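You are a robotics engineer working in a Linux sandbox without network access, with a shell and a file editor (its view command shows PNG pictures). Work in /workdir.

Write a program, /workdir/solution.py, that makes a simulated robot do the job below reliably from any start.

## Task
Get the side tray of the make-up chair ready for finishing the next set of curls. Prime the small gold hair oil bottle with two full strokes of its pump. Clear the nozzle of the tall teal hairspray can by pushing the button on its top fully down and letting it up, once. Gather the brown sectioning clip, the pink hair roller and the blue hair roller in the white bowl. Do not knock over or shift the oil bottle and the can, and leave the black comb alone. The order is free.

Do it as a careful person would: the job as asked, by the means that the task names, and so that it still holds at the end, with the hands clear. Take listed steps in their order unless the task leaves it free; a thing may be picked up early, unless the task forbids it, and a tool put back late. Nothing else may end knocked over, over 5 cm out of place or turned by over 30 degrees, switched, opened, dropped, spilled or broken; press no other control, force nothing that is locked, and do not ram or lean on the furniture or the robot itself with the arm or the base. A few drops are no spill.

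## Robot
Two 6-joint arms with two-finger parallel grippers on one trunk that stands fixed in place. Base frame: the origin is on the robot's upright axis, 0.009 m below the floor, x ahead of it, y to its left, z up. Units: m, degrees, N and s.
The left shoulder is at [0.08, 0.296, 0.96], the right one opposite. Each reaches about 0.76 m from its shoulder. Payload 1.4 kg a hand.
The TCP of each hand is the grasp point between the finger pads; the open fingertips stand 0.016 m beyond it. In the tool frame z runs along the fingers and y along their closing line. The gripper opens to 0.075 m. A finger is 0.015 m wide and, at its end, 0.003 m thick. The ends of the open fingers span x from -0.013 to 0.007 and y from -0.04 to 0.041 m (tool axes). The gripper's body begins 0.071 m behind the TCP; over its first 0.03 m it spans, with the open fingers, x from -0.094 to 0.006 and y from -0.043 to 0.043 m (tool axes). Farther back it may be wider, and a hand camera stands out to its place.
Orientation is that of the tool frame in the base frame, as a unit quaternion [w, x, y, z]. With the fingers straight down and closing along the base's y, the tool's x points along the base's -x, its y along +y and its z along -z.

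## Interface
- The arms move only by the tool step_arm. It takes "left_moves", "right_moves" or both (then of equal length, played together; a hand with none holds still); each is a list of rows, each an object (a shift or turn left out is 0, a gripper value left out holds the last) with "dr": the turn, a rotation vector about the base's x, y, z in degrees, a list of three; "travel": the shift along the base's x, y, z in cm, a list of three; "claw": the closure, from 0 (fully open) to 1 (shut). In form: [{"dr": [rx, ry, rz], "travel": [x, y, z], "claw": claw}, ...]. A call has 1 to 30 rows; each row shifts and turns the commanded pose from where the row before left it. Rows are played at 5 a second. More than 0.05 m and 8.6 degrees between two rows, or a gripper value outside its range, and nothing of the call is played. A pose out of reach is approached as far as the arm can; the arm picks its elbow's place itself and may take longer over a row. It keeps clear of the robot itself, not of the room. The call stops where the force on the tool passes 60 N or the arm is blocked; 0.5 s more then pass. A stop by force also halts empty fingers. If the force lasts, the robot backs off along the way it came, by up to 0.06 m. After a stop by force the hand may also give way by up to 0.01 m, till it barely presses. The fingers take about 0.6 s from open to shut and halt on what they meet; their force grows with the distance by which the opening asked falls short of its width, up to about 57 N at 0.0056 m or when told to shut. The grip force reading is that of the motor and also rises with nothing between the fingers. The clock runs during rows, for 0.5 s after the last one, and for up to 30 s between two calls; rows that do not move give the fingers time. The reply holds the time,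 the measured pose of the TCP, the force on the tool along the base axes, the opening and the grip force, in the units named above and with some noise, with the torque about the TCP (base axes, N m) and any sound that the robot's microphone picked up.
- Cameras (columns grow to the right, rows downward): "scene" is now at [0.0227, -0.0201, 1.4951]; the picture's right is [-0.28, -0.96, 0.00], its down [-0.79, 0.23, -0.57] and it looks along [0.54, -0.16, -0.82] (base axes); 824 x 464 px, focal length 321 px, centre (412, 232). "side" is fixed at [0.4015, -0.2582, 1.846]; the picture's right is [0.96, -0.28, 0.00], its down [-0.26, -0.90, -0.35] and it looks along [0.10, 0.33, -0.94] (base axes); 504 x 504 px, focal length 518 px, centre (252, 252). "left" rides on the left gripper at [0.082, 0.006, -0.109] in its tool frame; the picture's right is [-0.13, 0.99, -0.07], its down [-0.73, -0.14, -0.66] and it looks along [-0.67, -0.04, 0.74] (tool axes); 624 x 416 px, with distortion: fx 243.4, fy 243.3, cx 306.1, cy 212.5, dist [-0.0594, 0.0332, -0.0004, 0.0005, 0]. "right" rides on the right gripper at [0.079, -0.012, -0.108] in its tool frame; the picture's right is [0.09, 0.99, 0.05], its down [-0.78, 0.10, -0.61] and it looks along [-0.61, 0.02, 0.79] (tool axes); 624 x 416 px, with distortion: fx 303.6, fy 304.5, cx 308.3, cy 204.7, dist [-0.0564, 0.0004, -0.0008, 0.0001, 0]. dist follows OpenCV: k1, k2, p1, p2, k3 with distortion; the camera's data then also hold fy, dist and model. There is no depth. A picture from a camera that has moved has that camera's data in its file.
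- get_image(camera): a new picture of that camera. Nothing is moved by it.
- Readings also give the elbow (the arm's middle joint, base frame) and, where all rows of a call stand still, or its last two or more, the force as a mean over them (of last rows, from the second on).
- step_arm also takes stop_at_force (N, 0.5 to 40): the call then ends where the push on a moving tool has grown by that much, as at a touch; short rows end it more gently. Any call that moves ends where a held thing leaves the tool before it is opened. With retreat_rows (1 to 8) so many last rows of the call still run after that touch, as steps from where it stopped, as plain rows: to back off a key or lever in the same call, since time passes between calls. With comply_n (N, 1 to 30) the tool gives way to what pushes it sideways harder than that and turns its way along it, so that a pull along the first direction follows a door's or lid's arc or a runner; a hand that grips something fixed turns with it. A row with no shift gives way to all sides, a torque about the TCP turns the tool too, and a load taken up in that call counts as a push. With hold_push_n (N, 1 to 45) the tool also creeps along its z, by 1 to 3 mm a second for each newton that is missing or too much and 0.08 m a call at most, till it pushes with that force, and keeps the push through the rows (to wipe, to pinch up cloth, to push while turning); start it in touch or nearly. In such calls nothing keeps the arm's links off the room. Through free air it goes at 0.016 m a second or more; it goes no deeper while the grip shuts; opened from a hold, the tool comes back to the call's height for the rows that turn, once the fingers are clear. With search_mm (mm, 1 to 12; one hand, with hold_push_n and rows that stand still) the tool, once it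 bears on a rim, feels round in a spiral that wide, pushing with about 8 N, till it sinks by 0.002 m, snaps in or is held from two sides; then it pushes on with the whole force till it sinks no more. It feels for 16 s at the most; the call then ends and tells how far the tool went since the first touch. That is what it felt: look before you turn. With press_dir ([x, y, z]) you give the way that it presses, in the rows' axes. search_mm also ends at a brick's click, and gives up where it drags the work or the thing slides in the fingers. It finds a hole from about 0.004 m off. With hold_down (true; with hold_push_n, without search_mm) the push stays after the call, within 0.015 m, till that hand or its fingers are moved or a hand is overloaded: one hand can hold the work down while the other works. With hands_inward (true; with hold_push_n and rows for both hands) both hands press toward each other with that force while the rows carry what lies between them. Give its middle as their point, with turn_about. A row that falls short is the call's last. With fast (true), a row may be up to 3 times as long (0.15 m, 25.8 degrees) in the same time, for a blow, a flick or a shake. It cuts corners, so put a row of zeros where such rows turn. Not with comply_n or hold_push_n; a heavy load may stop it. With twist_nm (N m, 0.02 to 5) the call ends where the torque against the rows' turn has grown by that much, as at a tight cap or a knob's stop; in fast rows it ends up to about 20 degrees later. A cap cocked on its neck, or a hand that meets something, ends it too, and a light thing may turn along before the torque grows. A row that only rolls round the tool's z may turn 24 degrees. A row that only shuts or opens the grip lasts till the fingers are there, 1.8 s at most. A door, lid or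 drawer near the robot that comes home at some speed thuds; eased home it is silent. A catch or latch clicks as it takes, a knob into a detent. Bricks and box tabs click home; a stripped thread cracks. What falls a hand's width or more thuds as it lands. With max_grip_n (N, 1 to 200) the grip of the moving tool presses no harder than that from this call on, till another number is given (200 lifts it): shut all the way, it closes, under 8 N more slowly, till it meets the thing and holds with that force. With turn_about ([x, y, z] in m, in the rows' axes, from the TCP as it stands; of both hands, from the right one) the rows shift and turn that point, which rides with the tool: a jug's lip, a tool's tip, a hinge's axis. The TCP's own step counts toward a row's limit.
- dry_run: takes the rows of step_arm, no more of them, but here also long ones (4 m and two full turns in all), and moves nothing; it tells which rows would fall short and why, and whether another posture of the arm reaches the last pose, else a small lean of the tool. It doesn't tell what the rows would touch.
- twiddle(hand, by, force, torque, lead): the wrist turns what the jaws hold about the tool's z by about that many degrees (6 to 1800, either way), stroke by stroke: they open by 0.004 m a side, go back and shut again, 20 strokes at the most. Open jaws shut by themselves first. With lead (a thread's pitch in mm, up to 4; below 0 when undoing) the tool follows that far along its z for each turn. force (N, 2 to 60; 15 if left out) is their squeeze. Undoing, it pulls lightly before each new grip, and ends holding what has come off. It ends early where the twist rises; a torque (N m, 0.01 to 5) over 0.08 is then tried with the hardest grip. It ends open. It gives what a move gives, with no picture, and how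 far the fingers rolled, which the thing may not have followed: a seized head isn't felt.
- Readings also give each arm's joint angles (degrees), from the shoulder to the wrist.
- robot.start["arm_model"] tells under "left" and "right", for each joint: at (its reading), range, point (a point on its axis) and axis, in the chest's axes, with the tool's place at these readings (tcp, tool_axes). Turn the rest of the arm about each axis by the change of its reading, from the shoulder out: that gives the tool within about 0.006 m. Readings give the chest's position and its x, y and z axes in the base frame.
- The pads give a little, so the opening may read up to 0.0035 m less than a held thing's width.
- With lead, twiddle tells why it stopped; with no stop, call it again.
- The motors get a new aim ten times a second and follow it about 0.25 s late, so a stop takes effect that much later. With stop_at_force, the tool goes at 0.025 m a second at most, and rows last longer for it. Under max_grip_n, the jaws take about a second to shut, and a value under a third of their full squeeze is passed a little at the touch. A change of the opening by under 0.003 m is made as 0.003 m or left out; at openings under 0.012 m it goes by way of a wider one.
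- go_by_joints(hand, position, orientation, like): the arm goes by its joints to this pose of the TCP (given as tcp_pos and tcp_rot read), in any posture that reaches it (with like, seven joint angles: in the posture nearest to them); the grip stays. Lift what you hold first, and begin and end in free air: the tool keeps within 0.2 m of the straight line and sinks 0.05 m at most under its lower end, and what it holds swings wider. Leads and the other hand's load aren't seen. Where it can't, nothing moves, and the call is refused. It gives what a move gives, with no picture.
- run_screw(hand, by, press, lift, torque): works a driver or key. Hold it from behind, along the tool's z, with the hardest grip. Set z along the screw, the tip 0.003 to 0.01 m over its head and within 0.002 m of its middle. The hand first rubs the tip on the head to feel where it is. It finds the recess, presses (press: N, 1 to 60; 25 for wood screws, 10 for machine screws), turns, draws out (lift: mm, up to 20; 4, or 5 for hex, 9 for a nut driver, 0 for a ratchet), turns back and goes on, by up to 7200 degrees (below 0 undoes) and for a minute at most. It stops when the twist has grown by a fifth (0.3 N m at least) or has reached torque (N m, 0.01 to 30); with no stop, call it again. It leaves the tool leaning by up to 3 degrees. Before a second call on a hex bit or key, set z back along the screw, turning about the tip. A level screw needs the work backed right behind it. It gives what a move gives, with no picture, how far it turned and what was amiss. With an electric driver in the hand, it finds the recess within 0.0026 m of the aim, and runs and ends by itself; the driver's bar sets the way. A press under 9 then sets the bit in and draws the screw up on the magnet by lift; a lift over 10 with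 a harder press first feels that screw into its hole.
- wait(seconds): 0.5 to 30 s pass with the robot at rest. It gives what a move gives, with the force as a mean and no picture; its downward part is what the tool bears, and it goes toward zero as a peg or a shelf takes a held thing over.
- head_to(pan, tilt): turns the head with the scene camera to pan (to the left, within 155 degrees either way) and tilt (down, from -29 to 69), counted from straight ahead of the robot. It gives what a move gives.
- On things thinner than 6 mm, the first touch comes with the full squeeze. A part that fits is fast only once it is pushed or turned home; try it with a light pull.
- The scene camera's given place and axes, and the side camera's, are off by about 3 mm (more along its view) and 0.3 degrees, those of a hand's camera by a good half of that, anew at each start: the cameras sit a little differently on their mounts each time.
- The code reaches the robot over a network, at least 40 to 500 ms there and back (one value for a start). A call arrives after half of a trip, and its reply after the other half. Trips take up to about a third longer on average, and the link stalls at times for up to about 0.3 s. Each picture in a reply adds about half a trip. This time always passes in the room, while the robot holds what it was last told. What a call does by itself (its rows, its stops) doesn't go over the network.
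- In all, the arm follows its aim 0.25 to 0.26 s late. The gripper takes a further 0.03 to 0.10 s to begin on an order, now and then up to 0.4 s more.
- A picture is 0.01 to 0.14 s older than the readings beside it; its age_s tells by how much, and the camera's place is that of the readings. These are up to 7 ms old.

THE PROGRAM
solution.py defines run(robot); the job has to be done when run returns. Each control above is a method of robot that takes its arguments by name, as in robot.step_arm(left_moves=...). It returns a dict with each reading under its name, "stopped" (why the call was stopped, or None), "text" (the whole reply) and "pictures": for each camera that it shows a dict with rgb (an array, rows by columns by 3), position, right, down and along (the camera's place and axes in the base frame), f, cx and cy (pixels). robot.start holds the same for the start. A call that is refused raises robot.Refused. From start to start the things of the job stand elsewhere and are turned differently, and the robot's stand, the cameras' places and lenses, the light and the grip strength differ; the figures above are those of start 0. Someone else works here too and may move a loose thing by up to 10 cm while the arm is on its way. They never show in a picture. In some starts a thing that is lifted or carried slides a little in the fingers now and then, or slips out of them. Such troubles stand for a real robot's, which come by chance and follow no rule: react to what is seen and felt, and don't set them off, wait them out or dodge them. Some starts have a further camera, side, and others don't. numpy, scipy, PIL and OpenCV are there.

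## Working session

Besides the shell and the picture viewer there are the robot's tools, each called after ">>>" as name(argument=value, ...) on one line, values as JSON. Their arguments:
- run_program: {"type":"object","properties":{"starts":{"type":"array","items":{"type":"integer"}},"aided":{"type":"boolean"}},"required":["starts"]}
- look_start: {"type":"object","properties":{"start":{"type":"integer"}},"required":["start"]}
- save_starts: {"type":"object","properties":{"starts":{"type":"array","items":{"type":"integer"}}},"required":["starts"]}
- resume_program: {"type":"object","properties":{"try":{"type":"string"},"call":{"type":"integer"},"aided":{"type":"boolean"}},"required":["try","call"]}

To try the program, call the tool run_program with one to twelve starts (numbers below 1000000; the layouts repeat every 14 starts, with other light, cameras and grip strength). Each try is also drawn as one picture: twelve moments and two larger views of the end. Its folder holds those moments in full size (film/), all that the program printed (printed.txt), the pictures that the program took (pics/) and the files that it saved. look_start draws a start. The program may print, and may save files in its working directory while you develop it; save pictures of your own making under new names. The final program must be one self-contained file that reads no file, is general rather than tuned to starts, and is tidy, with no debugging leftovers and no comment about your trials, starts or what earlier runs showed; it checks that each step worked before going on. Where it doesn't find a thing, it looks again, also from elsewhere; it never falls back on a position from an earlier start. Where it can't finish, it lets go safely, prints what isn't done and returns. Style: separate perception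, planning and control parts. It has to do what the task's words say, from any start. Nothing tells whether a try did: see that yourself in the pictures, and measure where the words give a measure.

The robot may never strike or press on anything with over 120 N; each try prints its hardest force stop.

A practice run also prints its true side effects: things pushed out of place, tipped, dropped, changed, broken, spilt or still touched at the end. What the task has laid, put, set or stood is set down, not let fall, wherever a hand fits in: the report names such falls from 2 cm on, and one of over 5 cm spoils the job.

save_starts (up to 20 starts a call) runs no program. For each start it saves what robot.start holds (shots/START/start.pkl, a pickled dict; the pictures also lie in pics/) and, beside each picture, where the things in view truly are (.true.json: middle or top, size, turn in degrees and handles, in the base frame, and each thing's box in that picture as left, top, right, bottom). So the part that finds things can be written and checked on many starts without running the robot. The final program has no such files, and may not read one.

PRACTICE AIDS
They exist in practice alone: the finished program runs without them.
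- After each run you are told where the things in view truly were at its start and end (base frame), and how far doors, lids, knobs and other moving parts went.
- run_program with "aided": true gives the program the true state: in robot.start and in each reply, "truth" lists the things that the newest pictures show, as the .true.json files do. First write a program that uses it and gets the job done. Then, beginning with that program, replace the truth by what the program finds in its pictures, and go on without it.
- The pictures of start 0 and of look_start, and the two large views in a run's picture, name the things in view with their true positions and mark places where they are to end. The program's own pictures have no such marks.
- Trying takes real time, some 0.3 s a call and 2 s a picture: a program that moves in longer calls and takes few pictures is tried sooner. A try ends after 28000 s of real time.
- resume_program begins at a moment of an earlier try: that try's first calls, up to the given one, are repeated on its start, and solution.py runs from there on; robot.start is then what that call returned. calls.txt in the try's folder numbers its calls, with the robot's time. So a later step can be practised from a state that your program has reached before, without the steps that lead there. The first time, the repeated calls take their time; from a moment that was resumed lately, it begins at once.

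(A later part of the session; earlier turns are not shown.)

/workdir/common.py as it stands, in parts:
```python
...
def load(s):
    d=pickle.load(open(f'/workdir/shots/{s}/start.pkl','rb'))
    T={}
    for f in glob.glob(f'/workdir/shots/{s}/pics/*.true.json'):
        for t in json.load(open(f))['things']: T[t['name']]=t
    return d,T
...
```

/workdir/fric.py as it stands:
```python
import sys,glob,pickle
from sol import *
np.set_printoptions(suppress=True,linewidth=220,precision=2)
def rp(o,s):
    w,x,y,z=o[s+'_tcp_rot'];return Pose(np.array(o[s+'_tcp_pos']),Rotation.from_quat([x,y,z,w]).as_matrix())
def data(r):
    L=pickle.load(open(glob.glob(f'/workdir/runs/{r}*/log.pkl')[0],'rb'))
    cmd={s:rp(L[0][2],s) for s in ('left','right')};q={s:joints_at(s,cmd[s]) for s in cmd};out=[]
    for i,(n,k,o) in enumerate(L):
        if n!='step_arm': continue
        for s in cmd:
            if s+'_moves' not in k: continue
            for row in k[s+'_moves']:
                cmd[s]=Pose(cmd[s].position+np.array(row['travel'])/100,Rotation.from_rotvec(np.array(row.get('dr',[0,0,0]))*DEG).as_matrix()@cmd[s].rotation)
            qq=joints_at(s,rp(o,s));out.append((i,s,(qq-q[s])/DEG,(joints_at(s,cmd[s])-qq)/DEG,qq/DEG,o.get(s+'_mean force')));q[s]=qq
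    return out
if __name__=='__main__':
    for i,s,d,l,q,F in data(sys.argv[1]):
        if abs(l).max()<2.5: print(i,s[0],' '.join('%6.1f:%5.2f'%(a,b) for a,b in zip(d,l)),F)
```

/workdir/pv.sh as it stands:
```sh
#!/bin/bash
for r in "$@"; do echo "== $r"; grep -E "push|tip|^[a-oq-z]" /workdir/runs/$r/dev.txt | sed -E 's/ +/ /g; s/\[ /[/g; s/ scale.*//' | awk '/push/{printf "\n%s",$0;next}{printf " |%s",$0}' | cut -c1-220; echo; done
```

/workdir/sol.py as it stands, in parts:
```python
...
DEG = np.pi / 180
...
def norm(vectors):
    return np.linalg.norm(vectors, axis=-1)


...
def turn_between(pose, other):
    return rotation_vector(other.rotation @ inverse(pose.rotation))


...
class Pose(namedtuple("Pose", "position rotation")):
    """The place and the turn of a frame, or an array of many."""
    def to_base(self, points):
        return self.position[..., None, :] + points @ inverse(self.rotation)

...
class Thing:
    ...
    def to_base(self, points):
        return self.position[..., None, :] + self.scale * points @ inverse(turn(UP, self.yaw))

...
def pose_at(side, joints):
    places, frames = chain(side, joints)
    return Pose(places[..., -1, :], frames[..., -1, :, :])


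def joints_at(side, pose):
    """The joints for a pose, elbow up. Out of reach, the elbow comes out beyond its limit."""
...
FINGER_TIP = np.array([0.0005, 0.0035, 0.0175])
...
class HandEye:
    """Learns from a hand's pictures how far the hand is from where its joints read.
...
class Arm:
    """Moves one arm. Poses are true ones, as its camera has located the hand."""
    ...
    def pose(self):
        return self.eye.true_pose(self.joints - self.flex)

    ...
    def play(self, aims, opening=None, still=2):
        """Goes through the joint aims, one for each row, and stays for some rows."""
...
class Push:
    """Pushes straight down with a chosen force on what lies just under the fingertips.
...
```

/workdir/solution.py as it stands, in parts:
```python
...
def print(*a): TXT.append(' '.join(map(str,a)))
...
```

```bash
cd /workdir && ./pv.sh 021_start2 021_start1 021_start7 021_start5 | cut -c1-190
```

```text
== 021_start2
 | tip [2.2 -2.4 12.9] | tip [-1.2 -0.3 23.7] | tip [-0.3 -0.8 7. ]
 #30 push 0.0/18.8 F [2.06, 0.03, 2.08] lag [0. 1. -0.4 0.9 0.1 -0. ] [(-0.0, [0.706, -0.056, 0.909])] | tip [-0.3 -0.7 -0.2]
 #32 push 6.3/18.8 F [-0.18, -0.71, 7.71] lag [0. 3.8 2.4 6.4 2.3 -1.4] [(-0.0, [0.706, -0.055, 0.909])] | tip [0.2 -0.8 -0.9]
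 #34 push 12.5/18.8 F [-6.04, -0.77, 14.06] lag [0.1 6.8 4.2 12.6 4.8 -3.2] [(-0.0, [0.706, -0.055, 0.909])] | tip [0.1 -0.8 -1. ]
 #36 push 18.8/18.8 F [0.61, -0.08, 19.9] lag [0.1 9.5 5.7 19.1 7.3 -4.7] [(0.0022, [0.706, -0.055, 0.907])] | tip [-0.1 -0.8 -3.5]
 #38 push 36.9*0.38/18.8 F [-1.96, 0.2, 18.26] lag [0.1 7.1 7.7 16.5 7.4 -4.6] [(0.0014, [0.706, -0.055, 0.908])]
 #42 push 0.0/18.8 F [5.93, 1.07, -1.66] lag [0. -0.9 -0.3 0.3 -0.2 -0.1] [(-0.0, [0.706, -0.056, 0.909])] | tip [0.4 -1.2 7.8]
 #53 push 0.0/18.8 F [-3.44, -0.68, 0.87] lag [0.1 0.7 -0.1 -0.1 0.1 0. ] [(-0.0, [0.706, -0.056, 0.909])] | tip [-0.5 -0.5 2.1]
 #55 push 6.3/18.8 F [-1.68, -0.3, 6.8] lag [0.1 3.6 2. 6.5 2.4 -1.5] [(-0.0, [0.706, -0.056, 0.909])] | tip [-0.3 -0. -0.9]
 #57 push 12.5/18.8 F [-4.64, -0.28, 13.4] lag [0.1 6.7 3.7 12.7 4.7 -2.8] [(-0.0, [0.706, -0.056, 0.909])] | tip [-0.4 0.1 -1.1]
 #59 push 18.8/18.8 F [1.21, 0.49, 19.59] lag [0.1 9.4 5.6 18.8 7.1 -4.4] [(0.0021, [0.706, -0.056, 0.907])] | tip [-0.5 -0.1 -3.6]
 #61 push 36.8*0.42/18.8 F [-3.55, -0.15, 17.8] lag [0. 8.2 6.7 17. 6.8 -4.4] [(0.0013, [0.706, -0.056, 0.908])]
 #64 push 0.0/18.8 F [10.17, 1.55, -1.32] lag [0.1 -1.4 0.9 -0.7 0.2 0.1] [(-0.0, [0.706, -0.056, 0.909])] | tip [2.4 0.7 23.1] | tip [-0.8 -1. 15.5]
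 #90 push 0.0/14.6 F [-2.77, 1.37, 0.29] lag [0. 0.8 -0.6 0.4 -0.1 0.1] [(-0.0, [0.73, 0.006, 1.015])] | tip [0.2 -0.7 -1.9]
 #92 push 3.6/14.6 F [-2.99, 0.55, 4.01] lag [-0. 2.4 1.1 5.8 -0.7 0.8] [(0.0007, [0.731, 0.005, 1.015])] | tip [0.6 -0.7 -3.3]
 #94 push 7.3/14.6 F [-4.4, 1.36, 7.46] lag [-0.1 4.2 2.5 10.2 -1.4 1.7] [(0.003, [0.73, 0.006, 1.012])] | tip [0.1 -0.8 -5.8]
 #96 push 10.9/14.6 F [-1.22, 0.33, 11.66] lag [-0. 5.8 4.7 13.8 -1.9 2.5] [(0.003, [0.73, 0.006, 1.012])] | tip [-0.2 -1. -5.7]
 #102 push 0.0/14.6 F [11.08, -4.03, 0.72] lag [-0. -1.3 0.7 -0.6 0. 0.1] [(-0.0, [0.73, 0.006, 1.015])]

== 021_start1
 | tip [-2.1 -2.1 21.6] | tip [0.1 0.9 9. ]
 #22 push 0.0/28.6 F [-7.82, 2.65, 1.85] lag [0.1 1.7 -1.3 0.5 0.1 -0.3] [(-0.0, [0.657, -0.281, 0.917])] | tip [-0.4 3.5 0.1]
 #24 push 7.1/28.6 F [-3.89, 1.33, 9.41] lag [0.1 4. 2. 3.1 6.5 -1.8] [(-0.0, [0.657, -0.281, 0.917])] | tip [-0.6 3.2 -0.8]
 #26 push 14.3/28.6 F [-4.41, 2.19, 16.09] lag [0.2 6.8 3.5 5.6 12.3 -3.6] [(0.0003, [0.657, -0.281, 0.916])] | tip [-0.6 3.2 -1.4]
 #28 push 21.4/28.6 F [0.58, -0.07, 23.01] lag [0.1 9.5 4.8 7.9 18. -4.9] [(0.0024, [0.657, -0.281, 0.914])] | tip [-0.9 3.2 -3.8]
 #30 push 28.6/28.6 F [4.65, -0.87, 28.62] lag [0.1 11.7 6.3 10.4 23.7 -6.5] [(0.0046, [0.657, -0.281, 0.912])] | tip [-0.7 3.1 -6.2]
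 #32 push 37.4*1.00/28.6 F [-0.1, 1.76, 25.34] lag [0.1 10.6 6.1 9.9 22.9 -6.1] [(0.0037, [0.657, -0.281, 0.913])]
 #36 push 0.0/28.6 F [-1.84, 0.87, -1.47] lag [0.1 -0.9 0. -0.1 0.1 -0.2] [(-0.0, [0.657, -0.281, 0.917])] | tip [-0.7 2.2 1.6] | tip [0.3 -0.4 11.8]
 #56 push 0.0/28.6 F [-7.3, 2.44, 1.09] lag [0.1 0.8 0.3 0. -0. -0.3] [(-0.0, [0.656, -0.28, 0.917])] | tip [0.4 -0.5 3.2]
 #58 push 7.2/28.6 F [-2.7, 0.96, 8.26] lag [0. 3.1 2. 2.8 5.9 -1.8] [(-0.0, [0.656, -0.28, 0.917])] | tip [0.2 -0.6 -0.6]
 #60 push 14.3/28.6 F [-0.86, 0.93, 15.13] lag [0.1 6. 4. 5. 11.6 -3.4] [(0.0002, [0.656, -0.28, 0.916])] | tip [0. -0.6 -1.3]
 #62 push 21.5/28.6 F [2.05, -0.34, 21.81] lag [0.1 9.3 3.9 8.5 17.2 -5. ] [(0.0023, [0.656, -0.28, 0.914])] | tip [0.1 -0.6 -3.8]
 #64 push 28.6/28.6 F [3.59, -0.05, 27.62] lag [0.2 11. 6.9 9.7 22.5 -6.5] [(0.0042, [0.656, -0.28, 0.912])] | tip [0.1 -0.7 -5.9]
 #66 push 38.4*1.00/28.6 F [-1.07, 1.8, 25.0] lag [0.1 10.5 5.5 10.5 22. -6.3] [(0.0035, [0.656, -0.28, 0.913])]
 #69 push 0.0/28.6 F [5.21, -2.14, -1.44] lag [0. -0.9 -0.5 0.6 -0.1 -0.1] [(-0.0, [0.656, -0.28, 0.917])] | tip [1.7 0.2 21.4] | tip [1.5 1.5 10.5] | tip [-0.2 0.3 5.9] | tip [0.3 -0.2 7.8]
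 #97 push 0.0/20.1 F [-3.55, 0.49, 0.76] lag [-0. 0.8 -0.2 0.5 0. 0. ] [(-0.0, [0.68, -0.218, 1.023])] | tip [1.5 -1.1 -1.3]
 #99 push 4.0/20.1 F [-3.17, 0.89, 4.24] lag [-0. 2.4 1.2 4.3 1.2 -1. ] [(0.003, [0.68, -0.218, 1.02])] | tip [1.5 -1.2 -4.8]
 #101 push 8.0/20.1 F [-4.45, 0.35, 8.44] lag [-0. 4.2 2.3 8.8 2.6 -2. ] [(0.003, [0.68, -0.218, 1.02])] | tip [1.7 -1.3 -5.1]
 #105 push 0.0/20.1 F [2.38, 0.13, -1.73] lag [-0. -0.9 -0.2 0.3 0.3 0.1] [(-0.0, [0.68, -0.218, 1.023])]

== 021_start7
 | tip [-0.5 2.6 21.2] | tip [1.2 -1.9 12.6]
 #18 push 0.0/48.4 F [-2.95, -0.62, 3.07] lag [-0.2 2. -0.8 0.5 0.4 -0.1] [(-0.0, [0.513, -0.095, 0.907])] | tip [-0.3 -0.3 -0.9]
 #20 push 6.6/48.4 F [0.88, -0.16, 10.94] lag [-0.1 3.7 1.8 0.3 2.3 -0.4] [(-0.0, [0.513, -0.094, 0.907])] | tip [-0.4 -0.4 -1.2]
 #22 push 13.1/48.4 F [-3.49, -1.44, 15.29] lag [0. 5.6 3.4 0.5 4.6 -0.7] [(0.0003, [0.513, -0.094, 0.906])] | tip [-0.5 -0.4 -1.6]
 #24 push 19.7/48.4 F [-3.32, -1.14, 21.04] lag [-0.1 7.8 4.4 1.2 7. -1.2] [(0.0022, [0.513, -0.094, 0.905])] | tip [-0.5 -0.5 -3.5]
 #26 push 26.3/48.4 F [-4.58, -1.34, 25.45] lag [-0. 9.6 5.3 1.7 9.3 -1.6] [(0.0038, [0.513, -0.094, 0.903])] | tip [-0.5 -0.6 -5.1]
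 #28 push 32.9/48.4 F [-7.92, -1.76, 30.47] lag [-0.1 11.3 6.7 2. 11.6 -2. ] [(0.0056, [0.513, -0.094, 0.901])] | tip [-0.5 -0.6 -7. ]
 #30 push 39.4/48.4 F [5.15, 1.71, 40.74] lag [-0.1 13.5 7.9 2.7 13.9 -2.5] [(0.007, [0.513, -0.094, 0.9])] | tip [-0.5 -0.5 -8.3]
 #32 push 46.0/48.4 F [-5.26, -1.02, 42.7] lag [-0.2 15.9 8.7 3.4 16.3 -2.9] [(0.007, [0.513, -0.094, 0.9])] | tip [-0.5 -0.5 -8.3]
 #37 push 0.0/48.4 F [-2.28, -1.09, -2.09] lag [0.1 -1. -0.2 0.1 0.2 0. ] [(-0.0, [0.513, -0.094, 0.907])] | tip [-0.2 -0.7 5. ] | tip [-1.2 -0.7 9.4]
 #47 push 0.0/49.4 F [-9.62, -2.96, -1.01] lag [0. 1.3 -0.4 0.2 0.2 0.1] [(-0.0, [0.513, -0.094, 0.907])] | tip [-2.4 1. -0.6]
 #49 push 6.6/49.4 F [0.81, -0.23, 10.58] lag [0. 4.1 0.4 0.9 2.3 -0.4] [(-0.0, [0.513, -0.094, 0.907])] | tip [-2.4 0.9 -0.9]
 #51 push 13.1/49.4 F [2.1, -0.2, 17.19] lag [-0.1 6. 2.1 0.8 4.6 -0.9] [(0.0006, [0.513, -0.094, 0.906])] | tip [-2.5 1. -1.6]
 #53 push 19.7/49.4 F [-1.08, -1.02, 21.4] lag [0. 8.2 2.7 1.5 7. -1.3] [(0.0023, [0.513, -0.094, 0.904])] | tip [-2.6 1. -3.3]
 #55 push 26.3/49.4 F [-3.25, -0.72, 26.39] lag [0. 9.7 4.3 1.4 9.4 -1.6] [(0.0041, [0.513, -0.094, 0.903])] | tip [-2.5 1. -5.2]
 #57 push 32.9/49.4 F [-6.6, -1.65, 30.48] lag [-0.1 11.5 5.6 1.6 11.6 -2. ] [(0.0054, [0.513, -0.094, 0.901])] | tip [-2.6 1. -6.6]
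 #59 push 39.4/49.4 F [-2.51, -0.66, 37.31] lag [-0.1 13.3 7.3 1.7 14. -2.4] [(0.007, [0.513, -0.094, 0.9])] | tip [-2.6 1. -8.1]
 #61 push 46.0/49.4 F [-2.0, 0.12, 43.93] lag [-0.1 15.5 8.7 1.9 16.4 -2.9] [(0.007, [0.513, -0.094, 0.9])] | tip [-2.6 1. -8.2]
 #65 push 0.0/49.4 F [-6.37, -1.75, -2.19] lag [0. -0.5 0.9 -0.4 0.1 -0.1] [(-0.0, [0.513, -0.094, 0.907])] | tip [-0.7 1.2 19.9] | tip [0.4 0.1 4.6] | tip [-1.6 1.7 9.4] | tip [-1.4 -0.8 6.
 #94 push 0.0/29.5 F [3.12, 0.6, 1.51] lag [-0.1 0.6 -1.6 1. -0. 0. ] [(-0.0, [0.539, -0.035, 1.013])] | tip [-2. -0.6 -0.7]
 #96 push 4.0/29.5 F [-1.86, -0.99, 4.25] lag [-0.1 1.9 1.1 1.6 1.9 -0.6] [(-0.0, [0.539, -0.034, 1.013])] | tip [-3.4 0.2 -1.9]
 #98 push 8.0/29.5 F [0.32, -0.14, 9.0] lag [0. 3.4 1.7 3.9 3.8 -1. ] [(0.0022, [0.539, -0.035, 1.011])] | tip [-3.7 0.2 -4.2]
 #100 push 12.0/29.5 F [-4.82, -1.73, 9.75] lag [-0. 5.1 2.2 6.1 5.7 -1.6] [(0.003, [0.539, -0.035, 1.01])] | tip [-3.9 0.3 -4.9]
 #102 push 16.0/29.5 F [-6.15, -2.24, 13.31] lag [-0.1 6.4 3.5 7.9 7.7 -2.1] [(0.003, [0.539, -0.035, 1.01])] | tip [-4. 0.4 -4.9]
 #105 push 0.0/29.5 F [4.4, 0.58, 1.03] lag [0.1 -0.4 -0.6 0.3 0.2 -0.1] [(-0.0, [0.539, -0.035, 1.013])]

== 021_start5
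 | tip [-0.5 -2.3 21.4] | tip [0.6 0.9 13.2]
 #21 push 0.0/37.7 F [-7.79, -2.93, -0.84] lag [-0.1 1. -0.2 0.1 -0. -0. ] [(-0.0, [0.537, -0.059, 0.905])] | tip [-0.4 1.5 -0.4]
 #23 push 6.3/37.7 F [-3.78, -1.52, 6.17] lag [-0. 3.3 0.8 2.3 2.1 -0.4] [(0.0052, [0.537, -0.059, 0.899])] | tip [-0.5 1.4 -6.1]
 #25 push 12.6/37.7 F [1.65, 0.6, 14.92] lag [-0. 4.9 3.7 3.1 4.3 -1. ] [(0.007, [0.537, -0.059, 0.898])] | tip [-0.5 1.3 -8. ]
 #27 push 18.9/37.7 F [-0.43, 0.08, 20.18] lag [0.1 7.7 4. 5.4 6.5 -1.3] [(0.007, [0.537, -0.059, 0.898])] | tip [-0.6 1.3 -8.1]
 #32 push 0.0/37.7 F [2.05, 0.74, 0.14] lag [-0. -0.8 0.8 -0.6 0.1 0.1] [(-0.0, [0.536, -0.06, 0.905])] | tip [0.1 0.2 6.4]
 #40 push 0.0/38.4 F [-3.16, -1.05, 0.07] lag [0. 0.9 -0.7 0.5 0.1 0. ] [(-0.0, [0.536, -0.06, 0.905])] | tip [-0.7 0.5 0.7]
 #42 push 6.4/38.4 F [-2.3, -1.15, 6.81] lag [-0.1 2.5 2.1 1.4 1.9 -0.4] [(0.0044, [0.536, -0.06, 0.9])] | tip [-1.3 0.8 -5.2]
 #44 push 12.8/38.4 F [0.82, 0.59, 14.56] lag [0. 5.2 2.9 3.6 4.2 -0.9] [(0.007, [0.536, -0.06, 0.898])] | tip [-1.2 0.8 -7.9]
 #46 push 19.2/38.4 F [0.8, 0.14, 20.71] lag [-0. 7.7 3.9 5.3 6.4 -1.4] [(0.007, [0.536, -0.06, 0.898])] | tip [-1.3 0.8 -8.1]
 #49 push 0.0/38.4 F [7.09, 2.53, 0.87] lag [-0. -0.4 -0.8 0.4 0. 0. ] [(-0.0, [0.536, -0.06, 0.905])] | tip [1.2 -0.5 21.6] | tip [-1.2 -0. 9.7]
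 #66 push 0.0/24.4 F [-9.43, -4.19, -4.21] lag [-0. 0.6 -0.3 0.4 0. -0.1] [(-0.0, [0.561, 0.002, 1.011])] | tip [0.5 -0.8 -1.9]
 #68 push 4.0/24.4 F [0.18, -0.14, 5.16] lag [0.1 1.6 1.8 2.5 1.5 -0.4] [(0.0021, [0.561, 0.002, 1.009])] | tip [0.3 -1. -4.5]
 #70 push 8.0/24.4 F [-4.55, -2.35, 6.05] lag [0. 3.2 3. 5.5 3. -1.2] [(0.003, [0.561, 0.002, 1.008])] | tip [0.2 -0.8 -5.5]
 #72 push 12.0/24.4 F [-2.16, -1.35, 12.23] lag [0. 5.1 3.4 8.8 4.7 -1.8] [(0.003, [0.561, 0.002, 1.008])] | tip [0.2 -0.8 -5.7]
 #76 push 0.0/24.4 F [8.35, 3.53, 2.24] lag [0.1 -0.8 0.1 0. 0.1 0.1] [(-0.0, [0.561, 0.002, 1.011])]
```

```bash
cd /workdir && grep -l "hold_push" -r exp runs/*/*.py runs/*/*.txt *.py 2>/dev/null; ls exp; for r in 012_start10 013_start10 016_start0 017_start12 018_start12; do echo "== $r"; ls runs/$r | head -8 | tr '\n' ' '; echo; head -c 1500 runs/$r/printed.txt; done; grep -l "fast" -r exp *.py
```

```text
exp/e4.py
exp/e7.py
exp/e5.py
runs/007_start10/solution.py
runs/008_start10/solution.py
runs/011_start10/solution.py
base.py
dev.py
e1.py
e2.py
e3.py
e4.py
e5.py
e6.py
e7.py
e8.py
e9.py
ja.py
src_v1
src_v2
== 012_start10
calls.txt film film.png log.pkl pics printed.txt solution.py 
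== w5
relax 14.4 tip [2.9 0.2 3.1] lag [0. 0. 0.] 0.0 F [-0.75, -0.24, -0.64] [-0.6, -1.2, -0.5]  -0.0 [0. 0. 0.] 0
deg per N 1.7524389553738628
26 17.2 tip [-2.7 -0.9 -6.4] lag [ 5.6  4.3 15.7] 0.141 F [0.19, 0.34, 14.51] [0.0, -0.2, 14.2]  0.0016 [ 0.  0. -2.] 0
w5 19.8 tip [ -85.8    0.1 -116.5] lag [0.9 0.6 7. ] 0.039 F [0.25, -0.04, 7.98] [0.9, 0.2, -2.1]  -0.0 [ -94.  121. -117.] 90
off 22.7 tip [ 8.3  1.4 10.4] lag [-0.6 -0.8 -0.1] 0.013 F [-0.87, -0.15, -2.63] [-0.2, 0.1, -2.0]  -0.0 [ -94.  121. -117.] 90
resync [-0.1  0.   0.3 -0.5 -0.1  0.1]
== w1
                                                                                                                                                                                                                                                                                                                                                                                                                                                                                                                                                                                                                                                                                                                                                                                                                                                                                                                                                                       == 013_start10
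calls.txt film film.png log.pkl pics printed.txt solution.py 
None [ 0.11624488 -0.45189562 -0.59595301 -0.12372174  0.08069649 -0.16568376]
None [ 0.20020184 -0.06772279  0.03643797 -0.22755275 -0.05735152 -0.27153233]
None [-0.37488403 -0.2093383   0.46034847 -0.30017207 -0.51180887  0.29355855]
None [ 0.24352706  0.13111367  0.15501333  0.0208666   0.21279363 -0.59005648]
None [-0.09746346 -0.13335053 -0.52644514  0.35182334 -0.25124504  0.00986972]
                                                                                                                                                                                                                                                                                                                                                                                                                                                                                                                                                                                                                                                                                                                                                                                                                                                                                                                                                                                                                                                                                                                                                 == 016_start0
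calls.txt film film.png pics printed.txt solution.py 
 96.8 q [54.64 48.42 32.87] lag [10.06  5.62 19.19] r,z 636.4 905.8 [-2.3, -0.5, 20.7] 0.007 [0.665, -0.11, 0.836] 0
19.1 97.5 q [55.23 47.47 32.72] lag [ 8.59  5.98 17.54] r,z 639.5 905.5 [-2.6, -0.9, 17.6] 0.007 [0.665, -0.11, 0.836] 0
17.2 98.3 q [54.76 48.31 31.99] lag [ 8.16  4.56 16.47] r,z 639.1 905.6 [-1.7, 0.4, 17.5] 0.007 [0.665, -0.11, 0.836] 0
15.3 99.0 q [55.13 47.13 32.64] lag [ 6.9   5.14 14.03] r,z 640.1 907.3 [-3.2, -1.6, 14.2] 0.007 [0.665, -0.11, 0.836] 0
13.4 99.8 q [54.55 48.75 30.36] lag [ 6.59  2.94 14.52] r,z 643.0 907.3 [2.2, 2.2, 14.5] 0.007 [0.665, -0.11, 0.836] 0
11.5 100.5 q [54.54 48.29 31.19] lag [ 5.71  2.82 11.9 ] r,z 640.9 907.4 [2.8, 0.1, 12.5] 0.007 [0.665, -0.11, 0.836] 0
9.5 101.4 q [54.87 46.97 32.29] lag [4.5  3.55 9.  ] r,z 640.8 909.4 [2.7, 0.1, 10.6] 0.005 [0.665, -0.11, 0.836] 0
7.6 102.2 q [54.57 47.55 31.16] lag [3.9  2.38 8.34] r,z 642.8 910.6 [-1.8, -0.2, 7.7] 0.0039 [0.665, -0.11, 0.836] 0
5.7 102.9 q [54.56 47.4  30.7 ] lag [3.02 1.94 7.01] r,z 644.6 912.1 [-6.0, -2.0, 5.4] 0.0023 [0.665, -0.11, 0.836] 0
3.8 103.7 q [54.58 47.   31.69] lag [2.12 1.75 4.22] r,z 641.7 911.1 [-5.4, -2.9, 3.9] 0.0003 [0.659, -0.112, 0.836] 0
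1.9 104.4 q [54.59 46.86 31.94] lag [1.22 1.3  2.18] r,z 640.7 910.2 [-12.5, -3.3, -0.6] -0.0 [0.657, -0.112, 0.836] 0
0.0 105.2 q [54.52 46.87 31.79] lag [0.4  0.71 0.53] r,z 640.7 910.4 [0.2, -0.1, 1.2] -0.0 [0.657, -0.112, 0.836] 0
== 017_start12
calls.txt film film.png printed.txt solution.py 
29.0 pos 0.004 rot 0.5 59.5 q [-25.02 113.59  75.93] lag [-0.41  0.65  0.27] r,z 171.9 1002.9 [2.55, 0.31, 1.86] 0.0069 [0.599, 0.078, 0.834] 0
30.5 pos 0.004 rot 0.5 61.3 q [-25.02 113.59  75.93] lag [-0.41  0.65  0.27] r,z 171.9 1002.9 [2.44, 0.04, 1.75] 0.0069 [0.599, 0.078, 0.834] 0
32.0 pos 0.004 rot 0.5 63.1 q [-25.02 113.59  75.93] lag [-0.41  0.65  0.27] r,z 171.9 1002.9 [2.54, 0.12, 1.82] 0.0069 [0.599, 0.078, 0.834] 0
33.5 pos 0.004 rot 0.5 65.0 q [-25.02 113.59  75.93] lag [-0.41  0.65  0.27] r,z 171.9 1002.9 [2.56, 0.37, 1.77] 0.0069 [0.599, 0.078, 0.834] 0
35.0 pos 0.004 rot 0.5 66.8 q [-25.02 113.59  75.93] lag [-0.41  0.65  0.27] r,z 171.9 1002.9 [2.5, 0.0, 1.92] 0.0069 [0.599, 0.078, 0.834] 0
36.5 pos 0.004 rot 0.5 68.6 q [-25.02 113.59  75.93] lag [-0.41  0.65  0.27] r,z 171.9 1002.9 [2.36, 0.16, 2.0] 0.0069 [0.599, 0.078, 0.834] 0
38.0 pos 0.004 rot 0.5 70.5 q [-25.02 113.59  75.93] lag [-0.41  0.65  0.27] r,z 171.9 1002.9 [2.46, 0.19, 1.82] 0.0069 [0.599, 0.078, 0.834] 0
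39.5 pos 0.004 rot 0.5 72.3 q [-25.02 113.59  75.93] lag [-0.41  0.65  0.27] r,z 171.9 1002.9 [2.56, 0.21, 1.67] 0.0069 [0.599, 0.078, 0.834] 0
41.0 pos 0.004 rot 0.5 74.1 q [-25.02 113.59  75.93] lag [-0.41  0.65  0.27] r,z 171.9 1002.9 [2.44, -0.07, 1.99] 0.0069 [0.599, 0.078, 0.834] 0
42.5 pos 0.004 rot 0.5 75.9 q [-25.02 113.59  75.93] lag [-0.41  0.65  0.27] r,z 171.9 1002.9 [2.78, 0.16, 1.88] 0.0069 [0.599, 0.078, 0.834] 0
44.0 pos 0.004 rot 0.5 77.8 q [-25.02 113.59  75.93] lag [-0.4== 018_start12
calls.txt film film.png printed.txt solution.py 
29.0 pos 0.194 rot 37.8 59.5 q [53.34 46.92 48.29] lag [11.29  7.66 18.75] r,z 582.5 897.6 [-0.4, 1.0, 26.4] 0.007 [0.599, 0.078, 0.834] 0
30.5 stopped in row 5 (left hand): the arm was blocked (hand on something outside); the commanded pose is now the measured one
end 63.2 q [51.79 46.94 44.75] lag [0. 0. 0.] r,z 592.1 908.7 [-5.29, 2.46, 0.64] -0.0 [0.599, 0.077, 0.834] 0
exp/e7.py
```

```bash
cd /workdir && for f in e4 e5 e7; do echo "== $f"; grep -n -B2 -A4 "hold_push" exp/$f.py | cut -c1-220; done; for r in 007_start10 008_start10 011_start10; do echo "== $r"; tr -d '\0' < runs/$r/printed.txt | sed -E 's/ +/ /g' | grep -v '^ *$' | tail -22 | cut -c1-170; done
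```

```text
== e4
28-        else:
29-            for F in (5,10,20,30):
30:                o=a.go(still=15,hold_push_n=F,press_dir=[0,0,-1],hold_down=True);now,tl=show(f'P{F}',o);print(o['text'][-700:])
31-                if tl>3: break
32-            a.P=a.read();a.q=a.now()
33-            show('still',a.go(still=3))
34-        show('off',a.go(q0-per));r.get_image(camera='right')
== e5
19-    show('F8',a.go(q0+per*8,n=6))
20-    for F in (12,16,20,24,28,32):
21:        show(f'P{F}',a.go(q0+per*F,n=3,still=3,hold_push_n=F-2,press_dir=[0,0,-1],hold_down=True));r.get_image(camera='right')
22-    show('down',a.go(q0+per*8,n=8))
23-    show('off',a.go(q0-per*2,n=6));r.get_image(camera='right')
24-    show('still',a.go(still=3))
== e7
25-            if mode=='hold26': show('hold26',a.go(*at(18,22,*[26]*12,22,18,14),n=1))
26-            if mode=='fast': show('fast',a.go(*at(18,22,26,30,34,38,38,38,38,34,30,26,22,18,14),n=1,fast=True))
27:            if mode=='pushrows': show('pushrows',a.go(*at(18,22,26,30,34,38,38,38,38,34,30,26,22,18,14),n=1,still=0,hold_push_n=26,press_dir=[0,0,-1],hold_down=True))
28-            if mode=='creep':
29:                for F in (18,21,24,27,30): show(f'creep{F}',a.go(still=12,hold_push_n=F,press_dir=unit(pose_at('right',at(24)[0]).position-pose_at('right',at(14)[0]).position).tolist(),hold_down=True))
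30-                raise Stop
31-            if mode=='touch': show('touch',a.go(*at(18,22,26,30,34,38,34,30,26,22,18,14),n=1,still=0,stop_at_force=15,retreat_rows=6))
32-            show('off',a.go(q0-per*2,n=8))
33-        except Stop:
== 007_start10
P30 77.0 tip [ 57.2 -22.9 -138.2] q [ 59.4 105. -58.7] lag [-34.6 0.3 52. ] 0.164 F [-15.83, -4.08, 21.66] None -0.0 [59. 14. 0.] 0
left_joint angles: [-15.4, 7.4, 0.0, 119.0, 53.1, 89.6, -16.2]
left_elbow: [0.112, 0.3139, 1.2221]
right_tcp_pos: [0.647, -0.2402, 0.7667]
right_tcp_rot: [0.603, -0.062, 0.795, 0.014]
right_contact_force: [-23.5, -6.6, 27.7]
right_mean force: [-15.83, -4.08, 21.66]
right_still pressing with: 30
right_ft_torque: [0.04, 0.95, 0.69]
right_grip_width: 0.0
right_finger_force: 44.8
right_joint angles: [6.2, 59.5, 0.0, 105.0, -58.7, 90.4, -3.0]
right_elbow: [0.306, -0.273, 1.0941]
right joints allow a turn about the tool's z of: [120.0, -120.0]
chest position: [-0.001, -0.0001, 0.9601]
chest axes: [[1.0, 0.0, 0.001], [0.0, 1.0, 0.0], [-0.001, 0.0, 1.0]]
head pan, tilt: [-10.4, 47.4]
stops so far: 1
still 78.5 tip [ 57.9 -24.4 -138.4] q [ 59.7 104.9 -59. ] lag [-0.3 0.2 0.4] 0.002 F [-24.8, -7.36, 28.63] None -0.0 [59. 14. 0.] 0
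off 82.3 tip [ -74.9 19.6 -124.6] q [ 33.9 109.2 1.7] lag [-9.5 -4.1 -9.5] 0.151 F [4.87, 0.47, -2.17] None -0.0 [61. 16. 0.] 0
over 84.5 tip [ -82. 19.6 -108.6] q [ 31.3 107.7 7.7] lag [-8.6 -6.5 -8.8] 0.156 F [1.37, 0.25, -3.27] None -0.0 [61. 16. 0.] 0
back 87.0 tip [-179.9 20.1 -92.5] q [ 11.1 131.8 3.6] lag [-9.9 -7.6 -6.1] 0.15 F [4.43, -0.12, -0.88] None -0.0 [61. 16. 0.] 0
== 008_start10
back 7.6 tip [-80. -0.7 43.8] q [ 3.4 136.1 -31.9] lag [ 0.6 0.2 -0.4] 0.004 F [-0.37, -0.14, 2.54] [-0.2, 0.0, 2.5] None -0.0 [0. 0. 0.] 0
over 9.9 tip [-3.8 -0.2 27.7] q [ 20.7 119. -31.5] lag [ 0.5 -0.9 0. ] 0.004 F [-4.59, -0.87, 0.9] [-4.7, -0.5, 1.2] None -0.0 [0. 0. 0.] 0
hover 12.3 tip [ 1.5 -0.3 6.7] q [ 24.9 120.1 -37.5] lag [ 0.3 0.4 -0.3] 0.005 F [-0.39, -0.2, 2.59] [0.1, 0.2, 1.9] None -0.0 [0. 0. 0.] 0
hover 14.0 tip [-0.1 -0.1 2.5] q [ 25.2 120.6 -38. ] lag [ 0.4 0.2 -0. ] 0.005 F [-0.93, 0.02, 2.53] [0.6, -0.2, 2.1] None -0.0 [0. 0. 0.] 0
relax 16.2 tip [-0. 0.1 3. ] q [ 25.1 120.5 -37.9] lag [ 0.1 0.1 -0.1] 0.001 F [-0.51, -0.31, -0.41] [-1.2, -0.1, 0.3] None -0.0 [0. 0. 0.] 0
per N [-0. 0.39962029 0.31465154 1.38281186 0.00831339 0.00086842]
F8 18.7 tip [-2.3 -0.5 -1.6] q [ 25.2 120.8 -37.6] lag [ 3.1 2.3 10.6] 0.09 F [0.48, 0.41, 8.71] [0.1, -0.2, 8.2] None -0.0 [0. 0. 0.] 0
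P12 20.7 tip [-3.3 -0.5 -4.8] q [ 25.5 121. -37.8] lag [ 4.5 3.3 16.3] 0.132 F [0.43, -0.28, 12.04] [0.0, -0.6, 12.5] None 0.0004 [0. 0. 0.] 0
P16 23.3 tip [ -4.4 -0.8 -10.7] q [ 26. 121. -37.2] lag [ 5.6 4.6 21.3] 0.172 F [-0.48, -0.35, 15.06] [-0.6, 0.3, 14.9] None 0.0023 [ 0. 0. -2.] 0
P20 26.3 tip [ 1.7 -0.3 0.6] q [ 26.4 121.7 -42.3] lag [0. 0. 0.] 0.0 F [2.08, 0.11, 18.12] [-3.5, -0.6, 2.1] stopped in row 6 (right hand): the arm was blocked (hand on 
, -42.3, 88.4, -0.4]
right_elbow: [0.1959, -0.2831, 1.1961]
right joints allow a turn about the tool's z of: [120.0, -110.0]
chest position: [0.0, -0.0, 0.9601]
chest axes: [[1.0, -0.0001, 0.0], [0.0001, 1.0, 0.0], [0.0, 0.0, 1.0]]
head pan, tilt: [-10.4, 47.4]
stops so far: 1
stopped in row 6 (right hand): the arm was blocked (hand on something outside); the commanded pose is now the measured one
== 011_start10
F14 108.2 tip [-4.7 -0.8 -6.1] lag [ 5.8 4.1 18. ] 0.157 F [-0.19, -0.5, 13.88] [-0.7, -0.6, 13.8] 0.0014 [ 0. 0. -1.] 0
pushrows 110.2 tip [ -9.6 -2.1 -23.4] lag [0. 0. 0.] 0.0 F None [-2.2, 0.2, 0.4] stopped in row 6 (right hand): the arm was blocked (hand on something outside); the comma
resync [ 0.3 -0.9 -0.5 0.7 0.3 -0.3]
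== slow
relax 133.9 tip [0.2 0. 2.6] lag [ 0. -0.1 0.3] 0.0 F [1.07, 0.16, -0.85] [-0.3, -0.8, 0.3] -0.0 [0. 0. 0.] 0
F14 136.8 tip [-3.8 0.3 -6.1] lag [ 5.7 4.1 18.3] 0.158 F [-0.44, -0.13, 13.91] [-1.0, -0.1, 14.6] 0.0014 [ 0. 0. -1.] 0
slow 140.0 tip [-6.8 -0.4 -8.7] lag [0. 0. 0.] 0.0 F None [-9.4, -0.7, 4.1] stopped in row 12 (right hand): the arm was blocked (hand on something outside); the comma -0.
resync [ 0.1 -1. -0.7 0.9 0.3 -0.3]
== touch
relax 163.8 tip [ 0.2 -0.3 3. ] lag [ 0. -0.1 0.2] 0.001 F [-0.12, -0.02, 0.01] [0.3, -1.2, 0.3] -0.0 [0. 0. 0.] 0
F14 166.7 tip [-4.7 -0.7 -5.8] lag [ 5.9 3.8 18.7] 0.16 F [0.67, -0.03, 14.09] [-0.4, -0.4, 14.1] 0.0014 [ 0. 0. -1.] 0
touch 172.0 tip [-1.8 -0.8 -4.5] lag [0. 0. 0.] 0.0 F None [-4.1, 0.0, 2.1] stopped in row 3 (right hand): the arm was blocked (hand on something outside); the comman -0.
resync [-0.1 -0.9 -0.3 0.7 0. -0.1]
== creep
relax 195.6 tip [ 0. -0.8 3.1] lag [-0. -0. 0.1] 0.0 F [-0.58, -0.01, -1.36] [-0.9, -0.1, -0.3] -0.0 [0. 0. 0.] 0
F14 198.5 tip [-4.5 -1.5 -5.6] lag [ 6. 4.3 17.7] 0.162 F [0.05, -0.11, 13.82] [0.5, 0.3, 13.6] 0.0014 [ 0. 0. -1.] 0
creep18 201.8 tip [ -94.7 1. -130.9] lag [ 1.5 -11.8 23.5] 0.013 F [5.26, 0.69, 4.56] [7.9, 0.9, 2.8] -0.0 [ 9. 17. 0.] 0
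creep21 205.0 tip [-111.3 3.9 -124.5] lag [ -1.7 -23.2 48.9] 0.022 F [9.0, 1.67, 7.19] [11.8, 2.7, 8.2] -0.0 [ 9. 17. 0.] 0
creep24 208.2 tip [-123.4 5.2 -122.8] lag [ -8.4 -28.5 68.6] 0.032 F [16.99, 2.97, 11.61] [21.1, 3.2, 16.9] -0.0 [ 9. 17. 0.] 0
creep27 211.5 tip [-123.5 5. -122.9] lag [ -8.3 -28.5 68.3] 0.032 F [23.64, 3.89, 24.12] [22.7, 4.8, 25.4] -0.0 [ 9. 17. 0.] 0
creep30 214.8 tip [-123.7 5.1 -122.8] lag [ -8.2 -28.5 68.3] 0.032 F [25.11, 3.67, 29.06] [24.9, 3.8, 30.3] -0.0 [ 9. 17. 0.] 0
resync [-0. 0.2 -0.4 0. 0. 0.3]
```

```bash
cd /workdir && sed -n 1,45p exp/e7.py | cut -c1-200;  tr -d '\0' < runs/011_start10/printed.txt | sed -E 's/ +/ /g' | grep -v '^ *$' | grep -vE '^(relax|resync|F14)' | head -20 | cut -c1-200; cat exp/e8.py | cut -c1-220 | tail -22;  tr -d '\0' < runs/012_start10/printed.txt | sed -E 's/ +/ /g' | grep -v '^ *$' | grep -vE '^(relax|resync)'| cut -c1-200
```

```text
class Stop(Exception): pass
def main(r):
    np.set_printoptions(suppress=True,linewidth=250)
    T=truth(r.start);a=JA(r,'right')
    a.go(joints_at('right',Pose(a.P.position+[0,0,.09],tool_rotation(0,35*DEG))),claw=1)
    name,body='oil pump','hair oil bottle'
    for mode in MODES:
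        print('==',mode);tilt=75
        if truth(r.last)[body]['tilt']>3: return
        pu=np.array(truth(r.last)[name]['handles'][0]);az=bearing(pu-ARM_BASES['right']);e=heading(az);R=tool_rotation(az,tilt*DEG)
        def q_for(p): return joints_at('right',Pose(p-R@TIP,R))-OFF
        def show(tag,o):
            t=truth(o);g=t.get(name,{})
            print(tag,round(o['clock'],1),'tip',((a.tip()-pu)@turn(UP,az)*1000).round(1),'lag',((a.q-a.now())/DEG).round(1)[1:4],round(norm(a.P.position-a.read().position),3),'F',o.get('right_mean for
            if o['stopped']: raise Stop
        a.go(q_for(pu-.08*e+.04*UP));a.go(q_for(pu+.03*UP))
        q=q_for(pu+.002*UP);a.go(q,n=6);a.go(a.q+q-a.now(),n=2)
        q0=a.now();show('relax',a.go(q0,n=2))
        per=-levers('right',q0,TIP)[:,2]/KP*1.056
        at=lambda *F:[q0+per*f for f in F]
        try:
            show('F14',a.go(*at(14),n=8))
            if mode=='slow': show('slow',a.go(*at(*range(15,43)),n=1))
            if mode=='quick': show('quick',a.go(*at(18,22,26,30,34,38,38,34,30,26,22,18,14),n=1))
            if mode=='hold26': show('hold26',a.go(*at(18,22,*[26]*12,22,18,14),n=1))
            if mode=='fast': show('fast',a.go(*at(18,22,26,30,34,38,38,38,38,34,30,26,22,18,14),n=1,fast=True))
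            if mode=='pushrows': show('pushrows',a.go(*at(18,22,26,30,34,38,38,38,38,34,30,26,22,18,14),n=1,still=0,hold_push_n=26,press_dir=[0,0,-1],hold_down=True))
            if mode=='creep':
                for F in (18,21,24,27,30): show(f'creep{F}',a.go(still=12,hold_push_n=F,press_dir=unit(pose_at('right',at(24)[0]).position-pose_at('right',at(14)[0]).position).tolist(),hold_down=True)
                raise Stop
            if mode=='touch': show('touch',a.go(*at(18,22,26,30,34,38,34,30,26,22,18,14),n=1,still=0,stop_at_force=15,retreat_rows=6))
            show('off',a.go(q0-per*2,n=8))
        except Stop:
            a.go(still=3);a.P=a.read();a.q=a.now()
            for _ in range(4):
                a.go(joints_at('right',a.P.shifted(.05*UP)),still=3);a.P=a.read();a.q=a.now()
                if a.tip()[2]>pu[2]+.02: break
        q=q_for(pu-.08*e+.06*UP);d=np.ones(6)*2*DEG;lag=0
        for sg in (1,-1):
            a.go(q+sg*d);a.go(q,n=4);lag=lag+(a.now()-a.q)/2
        a.q=a.q+lag;a.P=pose_at('right',a.q);print('resync',(lag/DEG).round(1))
MODES=['hold26','quick','fast','pushrows','slow','touch','creep']
== hold26
hold26 20.3 tip [ -8.9 -0.2 -11. ] lag [0. 0. 0.] 0.0 F None [-5.8, -1.4, 2.6] stopped in row 6 (right hand): the arm was blocked (hand on something outside); the comman -0.0 [1. 1. 0.] 1
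== quick
quick 48.6 tip [-14.1 -1.8 -25.6] lag [0. 0. 0.] 0.0 F None [-3.5, -0.3, 0.8] stopped in row 6 (right hand): the arm was blocked (hand on something outside); the comman -0.0 [8. 8. 1.] 1
== fast
fast 76.4 tip [ -76.5 -3.1 -124.9] lag [0. 0. 0.] 0.0 F None [-1.1, 0.2, 1.3] stopped in row 3 (right hand): the force on the tool passed its limit at 172 N (the readin -0.0 [1. 6. 0.] 0
== pushrows
pushrows 110.2 tip [ -9.6 -2.1 -23.4] lag [0. 0. 0.] 0.0 F None [-2.2, 0.2, 0.4] stopped in row 6 (right hand): the arm was blocked (hand on something outside); the comman -0.0 [ 5. -17. 0.] 0
== slow
slow 140.0 tip [-6.8 -0.4 -8.7] lag [0. 0. 0.] 0.0 F None [-9.4, -0.7, 4.1] stopped in row 12 (right hand): the arm was blocked (hand on something outside); the comma -0.0 [4. 1. 0.] 0
== touch
touch 172.0 tip [-1.8 -0.8 -4.5] lag [0. 0. 0.] 0.0 F None [-4.1, 0.0, 2.1] stopped in row 3 (right hand): the arm was blocked (hand on something outside); the comman -0.0 [8. 1. 0.] 0
== creep
creep18 201.8 tip [ -94.7 1. -130.9] lag [ 1.5 -11.8 23.5] 0.013 F [5.26, 0.69, 4.56] [7.9, 0.9, 2.8] -0.0 [ 9. 17. 0.] 0
creep21 205.0 tip [-111.3 3.9 -124.5] lag [ -1.7 -23.2 48.9] 0.022 F [9.0, 1.67, 7.19] [11.8, 2.7, 8.2] -0.0 [ 9. 17. 0.] 0
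creep24 208.2 tip [-123.4 5.2 -122.8] lag [ -8.4 -28.5 68.6] 0.032 F [16.99, 2.97, 11.61] [21.1, 3.2, 16.9] -0.0 [ 9. 17. 0.] 0
creep27 211.5 tip [-123.5 5. -122.9] lag [ -8.3 -28.5 68.3] 0.032 F [23.64, 3.89, 24.12] [22.7, 4.8, 25.4] -0.0 [ 9. 17. 0.] 0
creep30 214.8 tip [-123.7 5.1 -122.8] lag [ -8.2 -28.5 68.3] 0.032 F [25.11, 3.67, 29.06] [24.9, 3.8, 30.3] -0.0 [ 9. 17. 0.] 0
        try:
            at=lambda *D:[q0+per/per[1:4].sum()*d*DEG*1.056 for d in D]
            print('deg per N',per[1:4].sum()/DEG/1.056)
            show('26',a.go(*at(26),n=8))
            if mode=='edge':
                for d in np.arange(34,46,.7): show(f'{d:.1f}',a.go(*at(d),n=1,still=4))
            if mode=='w1': show(mode,a.go(*at(31,36,36,44,52,44,36,31),n=1))
            if mode=='w2': show(mode,a.go(*at(31,38,38,46,54,46,38,31),n=1))
            if mode=='w3': show(mode,a.go(*at(31,34,34,42,50,50,42,34,31),n=1))
            if mode=='w4': show(mode,a.go(*at(31,36,36,44,52,52,44,36,31),n=1))
            if mode=='w5': show(mode,a.go(*at(31,38,38,46,46,38,31),n=1))
            show('off',a.go(q0-per*2,n=8))
        except Stop:
            a.go(still=3);a.P=a.read();a.q=a.now()
            for _ in range(4):
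                a.go(joints_at('right',a.P.shifted(.05*UP)),still=3);a.P=a.read();a.q=a.now()
                if a.tip()[2]>pu[2]+.02: break
        q=q_for(pu-.08*e+.06*UP);d=np.ones(6)*2*DEG;lag=0
        for sg in (1,-1):
            a.go(q+sg*d);a.go(q,n=4);lag=lag+(a.now()-a.q)/2
        a.q=a.q+lag;a.P=pose_at('right',a.q);print('resync',(lag/DEG).round(1))
MODES=['w5','w1','w2','w3','w4','edge']
== w5
deg per N 1.7524389553738628
26 17.2 tip [-2.7 -0.9 -6.4] lag [ 5.6 4.3 15.7] 0.141 F [0.19, 0.34, 14.51] [0.0, -0.2, 14.2] 0.0016 [ 0. 0. -2.] 0
w5 19.8 tip [ -85.8 0.1 -116.5] lag [0.9 0.6 7. ] 0.039 F [0.25, -0.04, 7.98] [0.9, 0.2, -2.1] -0.0 [ -94. 121. -117.] 90
off 22.7 tip [ 8.3 1.4 10.4] lag [-0.6 -0.8 -0.1] 0.013 F [-0.87, -0.15, -2.63] [-0.2, 0.1, -2.0] -0.0 [ -94. 121. -117.] 90
== w1
```

```bash
cd /workdir && export OMP_NUM_THREADS=1 && cat > mkexp.py <<'E'
import sys,pickle,glob
from fric import *
def state(run,call,side='right'):
    L=pickle.load(open(f'/workdir/runs/{run}/log.pkl','rb'))
    a=Arm.__new__(Arm);a.side=side;a.read(L[0][2]);cmd=pose_at(side,a.joints)
    for i,(n,k,o) in enumerate(L[:call+1]):
        if n=='step_arm' and side+'_moves' in k:
            for row in k[side+'_moves']:
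                cmd=Pose(cmd.position+np.array(row['travel'])/100,Rotation.from_rotvec(np.array(row.get('dr',[0,0,0]))*DEG).as_matrix()@cmd.rotation)
    S=[s for s in pickle.load(open(f'/workdir/runs/{run}/states.pkl','rb')) if s[0]<=call+1 and s[3]['eye']['side']==side][-1][3]
    return dict(AIM=joints_at(side,cmd),ERR=S['eye']['error'])
def make(body,side='right',**consts):
    s=open('/workdir/sol.py').read()+'\nnp.set_printoptions(suppress=True,linewidth=220)\n'
    s+=f'SIDE={side!r}\n'
    for k,v in consts.items(): s+=f'{k}=np.array({np.array(v).tolist()!r})\n'
    s+='''
class XArm(Arm):
    def read(s,r): s.reply=r;super().read(r)
def mk(robot):
    a=XArm.__new__(XArm);a.robot,a.side,a.aim,a.trim,a.held=robot,SIDE,AIM,np.zeros(6),None;a.read(robot.start)
    a.eye=HandEye.__new__(HandEye);a.eye.side,a.eye.error=SIDE,ERR
    return a
def trail(a,aim):
    P,Q=pose_at(SIDE,aim),pose_at(SIDE,a.joints)
    return '%.3f/%.1f'%(norm(P.position-Q.position),norm(turn_between(P,Q))/DEG)
def show(a,tag=''):
    T={t['name']:t for t in a.reply.get('truth',[])};q=a.joints
    tip=a.pose.to_base(np.array([[0,0,.018]]))[0]
    b=T.get('hair oil bottle',{});p=T.get('oil pump',{})
    print(tag,'%.1f'%a.reply['clock'],trail(a,a.aim),'tip',(tip*1000).round(1),a.reply.get(SIDE+'_mean force'),p.get('now'),b.get('centre'),b.get('tilt'))
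'''+body
    open('/workdir/solution.py','w').write(s)
E
cat > e18.py <<'E'
from mkexp import *
make('''
def run(robot):
    a=mk(robot);push=Push(a,FINGER_TIP*(1,-np.sign(a.pose.rotation[2,1]),1));per=push.per_newton
    show(a,'begin')
    for rows in ([1.5,5.6,9.7,5.6,1.5],[4.1,8.2,12.3,8.2,4.1],[1.5,5.6,9.7,13.8,9.7,5.6,1.5],[4.1,8.2,12.3,16.4,12.3,8.2,4.1]):
        aims=AIM+np.outer(rows+[-2.5,-2.5],per);print([trail(a,x) for x in aims])
        try: a.play(aims);show(a,'after');a.play([AIM]);show(a,'base')
        except Trouble as t:
            print(t);show(a,'stop');print((a.aim-a.joints)/DEG);break
''',**state('021_start2',36))
E
python e18.py
```

```text
(no output)
```

>>> resume_program(try="021_start2", call=36, aided=true)

```text
start 2: the program crashed; ended at 70 s after 3 calls; force stops 0; side effects: hair oil pump was pressed out of turn; hair oil pump is still touched; picture: runs/022_start2/film.png
truly, at the start (base frame, m): oil pump middle [0.707, -0.054, 0.899], slid to -0.0 (shut 0.0, open 0.007); teal hairspray button middle [0.73, 0.006, 1.006], slid to -0.0 (shut 0.0, open 0.003); sectioning clip middle [0.568, 0.211, 0.776], turned 137.0 degrees; tint bowl middle [0.608, 0.069, 0.8], turned 96.0 degrees; small hair roller middle [0.504, 0.117, 0.783], turned 96.0 degrees; medium hair roller middle [0.45, 0.177, 0.787], turned 96.0 degrees; brown clip jaw middle [0.575, 0.22, 0.776], turned to -0.0 degrees (shut 0.0, open 32.0); tail comb middle [0.664, 0.179, 0.771], turned 136.0 degrees; hair oil bottle middle [0.706, -0.056, 0.828], turned 126.0 degrees; firm hold hairspray can middle [0.73, 0.006, 0.883], turned 68.0 degrees
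truly, at the end (base frame, m): oil pump middle [0.708, -0.054, 0.897], slid to 0.0021 (shut 0.0, open 0.007); teal hairspray button middle [0.73, 0.006, 1.006], slid to -0.0 (shut 0.0, open 0.003); sectioning clip middle [0.568, 0.211, 0.776], turned 137.0 degrees; tint bowl middle [0.608, 0.069, 0.8], turned 96.0 degrees; small hair roller middle [0.504, 0.117, 0.783], turned 96.0 degrees; medium hair roller middle [0.45, 0.177, 0.787], turned 96.0 degrees; firm hold hairspray can middle [0.73, 0.006, 0.883], turned 68.0 degrees; hair oil bottle middle [0.706, -0.055, 0.828], turned 126.0 degrees; tail comb middle [0.664, 0.179, 0.771], turned 136.0 degrees; brown clip jaw middle [0.575, 0.22, 0.776], turned to -0.0 degrees (shut 0.0, open 32.0)
truly, parts that move: oil pump slides from 0 (shut) to 7 (open) mm: -0 at the start, -0 to 2.2 on the way, 2.1 at the end; teal hairspray button slides from 0 (shut) to 3 (open) mm: -0 at the start, -0 to -0 on the way, -0 at the end; brown clip jaw turns from 0 (shut) to 32 (open) degrees: -0 at the start, -0 to -0 on the way, -0 at the end
begin 66.5 0.210/32.9 tip [714.4 -49.1 904. ] [0.75, 0.2, 19.57] 0.0022 [0.706, -0.055, 0.828] 0
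['0.226/35.5', '0.269/42.7', '0.310/49.9', '0.269/42.7', '0.226/35.5', '0.184/28.5', '0.184/28.5']
after 69.0 0.188/28.9 tip [714.9 -48.4 906.9] [-4.75, -1.31, 18.29] 0.0015 [0.706, -0.055, 0.828] 0
base 70.2 0.211/33.0 tip [714.  -48.7 904.1] [2.38, 0.39, 19.29] 0.0021 [0.706, -0.055, 0.828] 0
['0.254/40.2', '0.296/47.4', '0.336/54.6', '0.296/47.4', '0.254/40.2', '0.184/28.7', '0.184/28.7']
Traceback (most recent call last):
  File "solution.py", line 1741, in run
    try: a.play(aims);show(a,'after');a.play([AIM]);show(a,'base')
         ~~~~~~^^^^^^
  File "solution.py", line 1281, in play
    stopped = self.send(aims[first:first + ROWS_PER_CALL], opening)
  File "solution.py", line 1272, in send
    reply = self.robot.step_arm(**{f"{self.side}_moves": rows}, max_grip_n=GRIP_FORCE)
Refused: row 6 steps farther than a row can; nothing moved
```

```bash
cd /workdir && export OMP_NUM_THREADS=1 && sed -i 's/for rows in (.*/for rows in ([3.5,7.6,7.6,3.5,0],[1.5,5.6,9.7,9.7,5.6,1.5],[4.1,8.2,12.3,8.2,4.1,0],[1.5,5.6,9.7,13.8,9.7,5.6,1.5],[4.1,8.2,12.3,16.4,12.3,8.2,4.1,0]):/' e18.py && python e18.py
```

```text
(no output)
```

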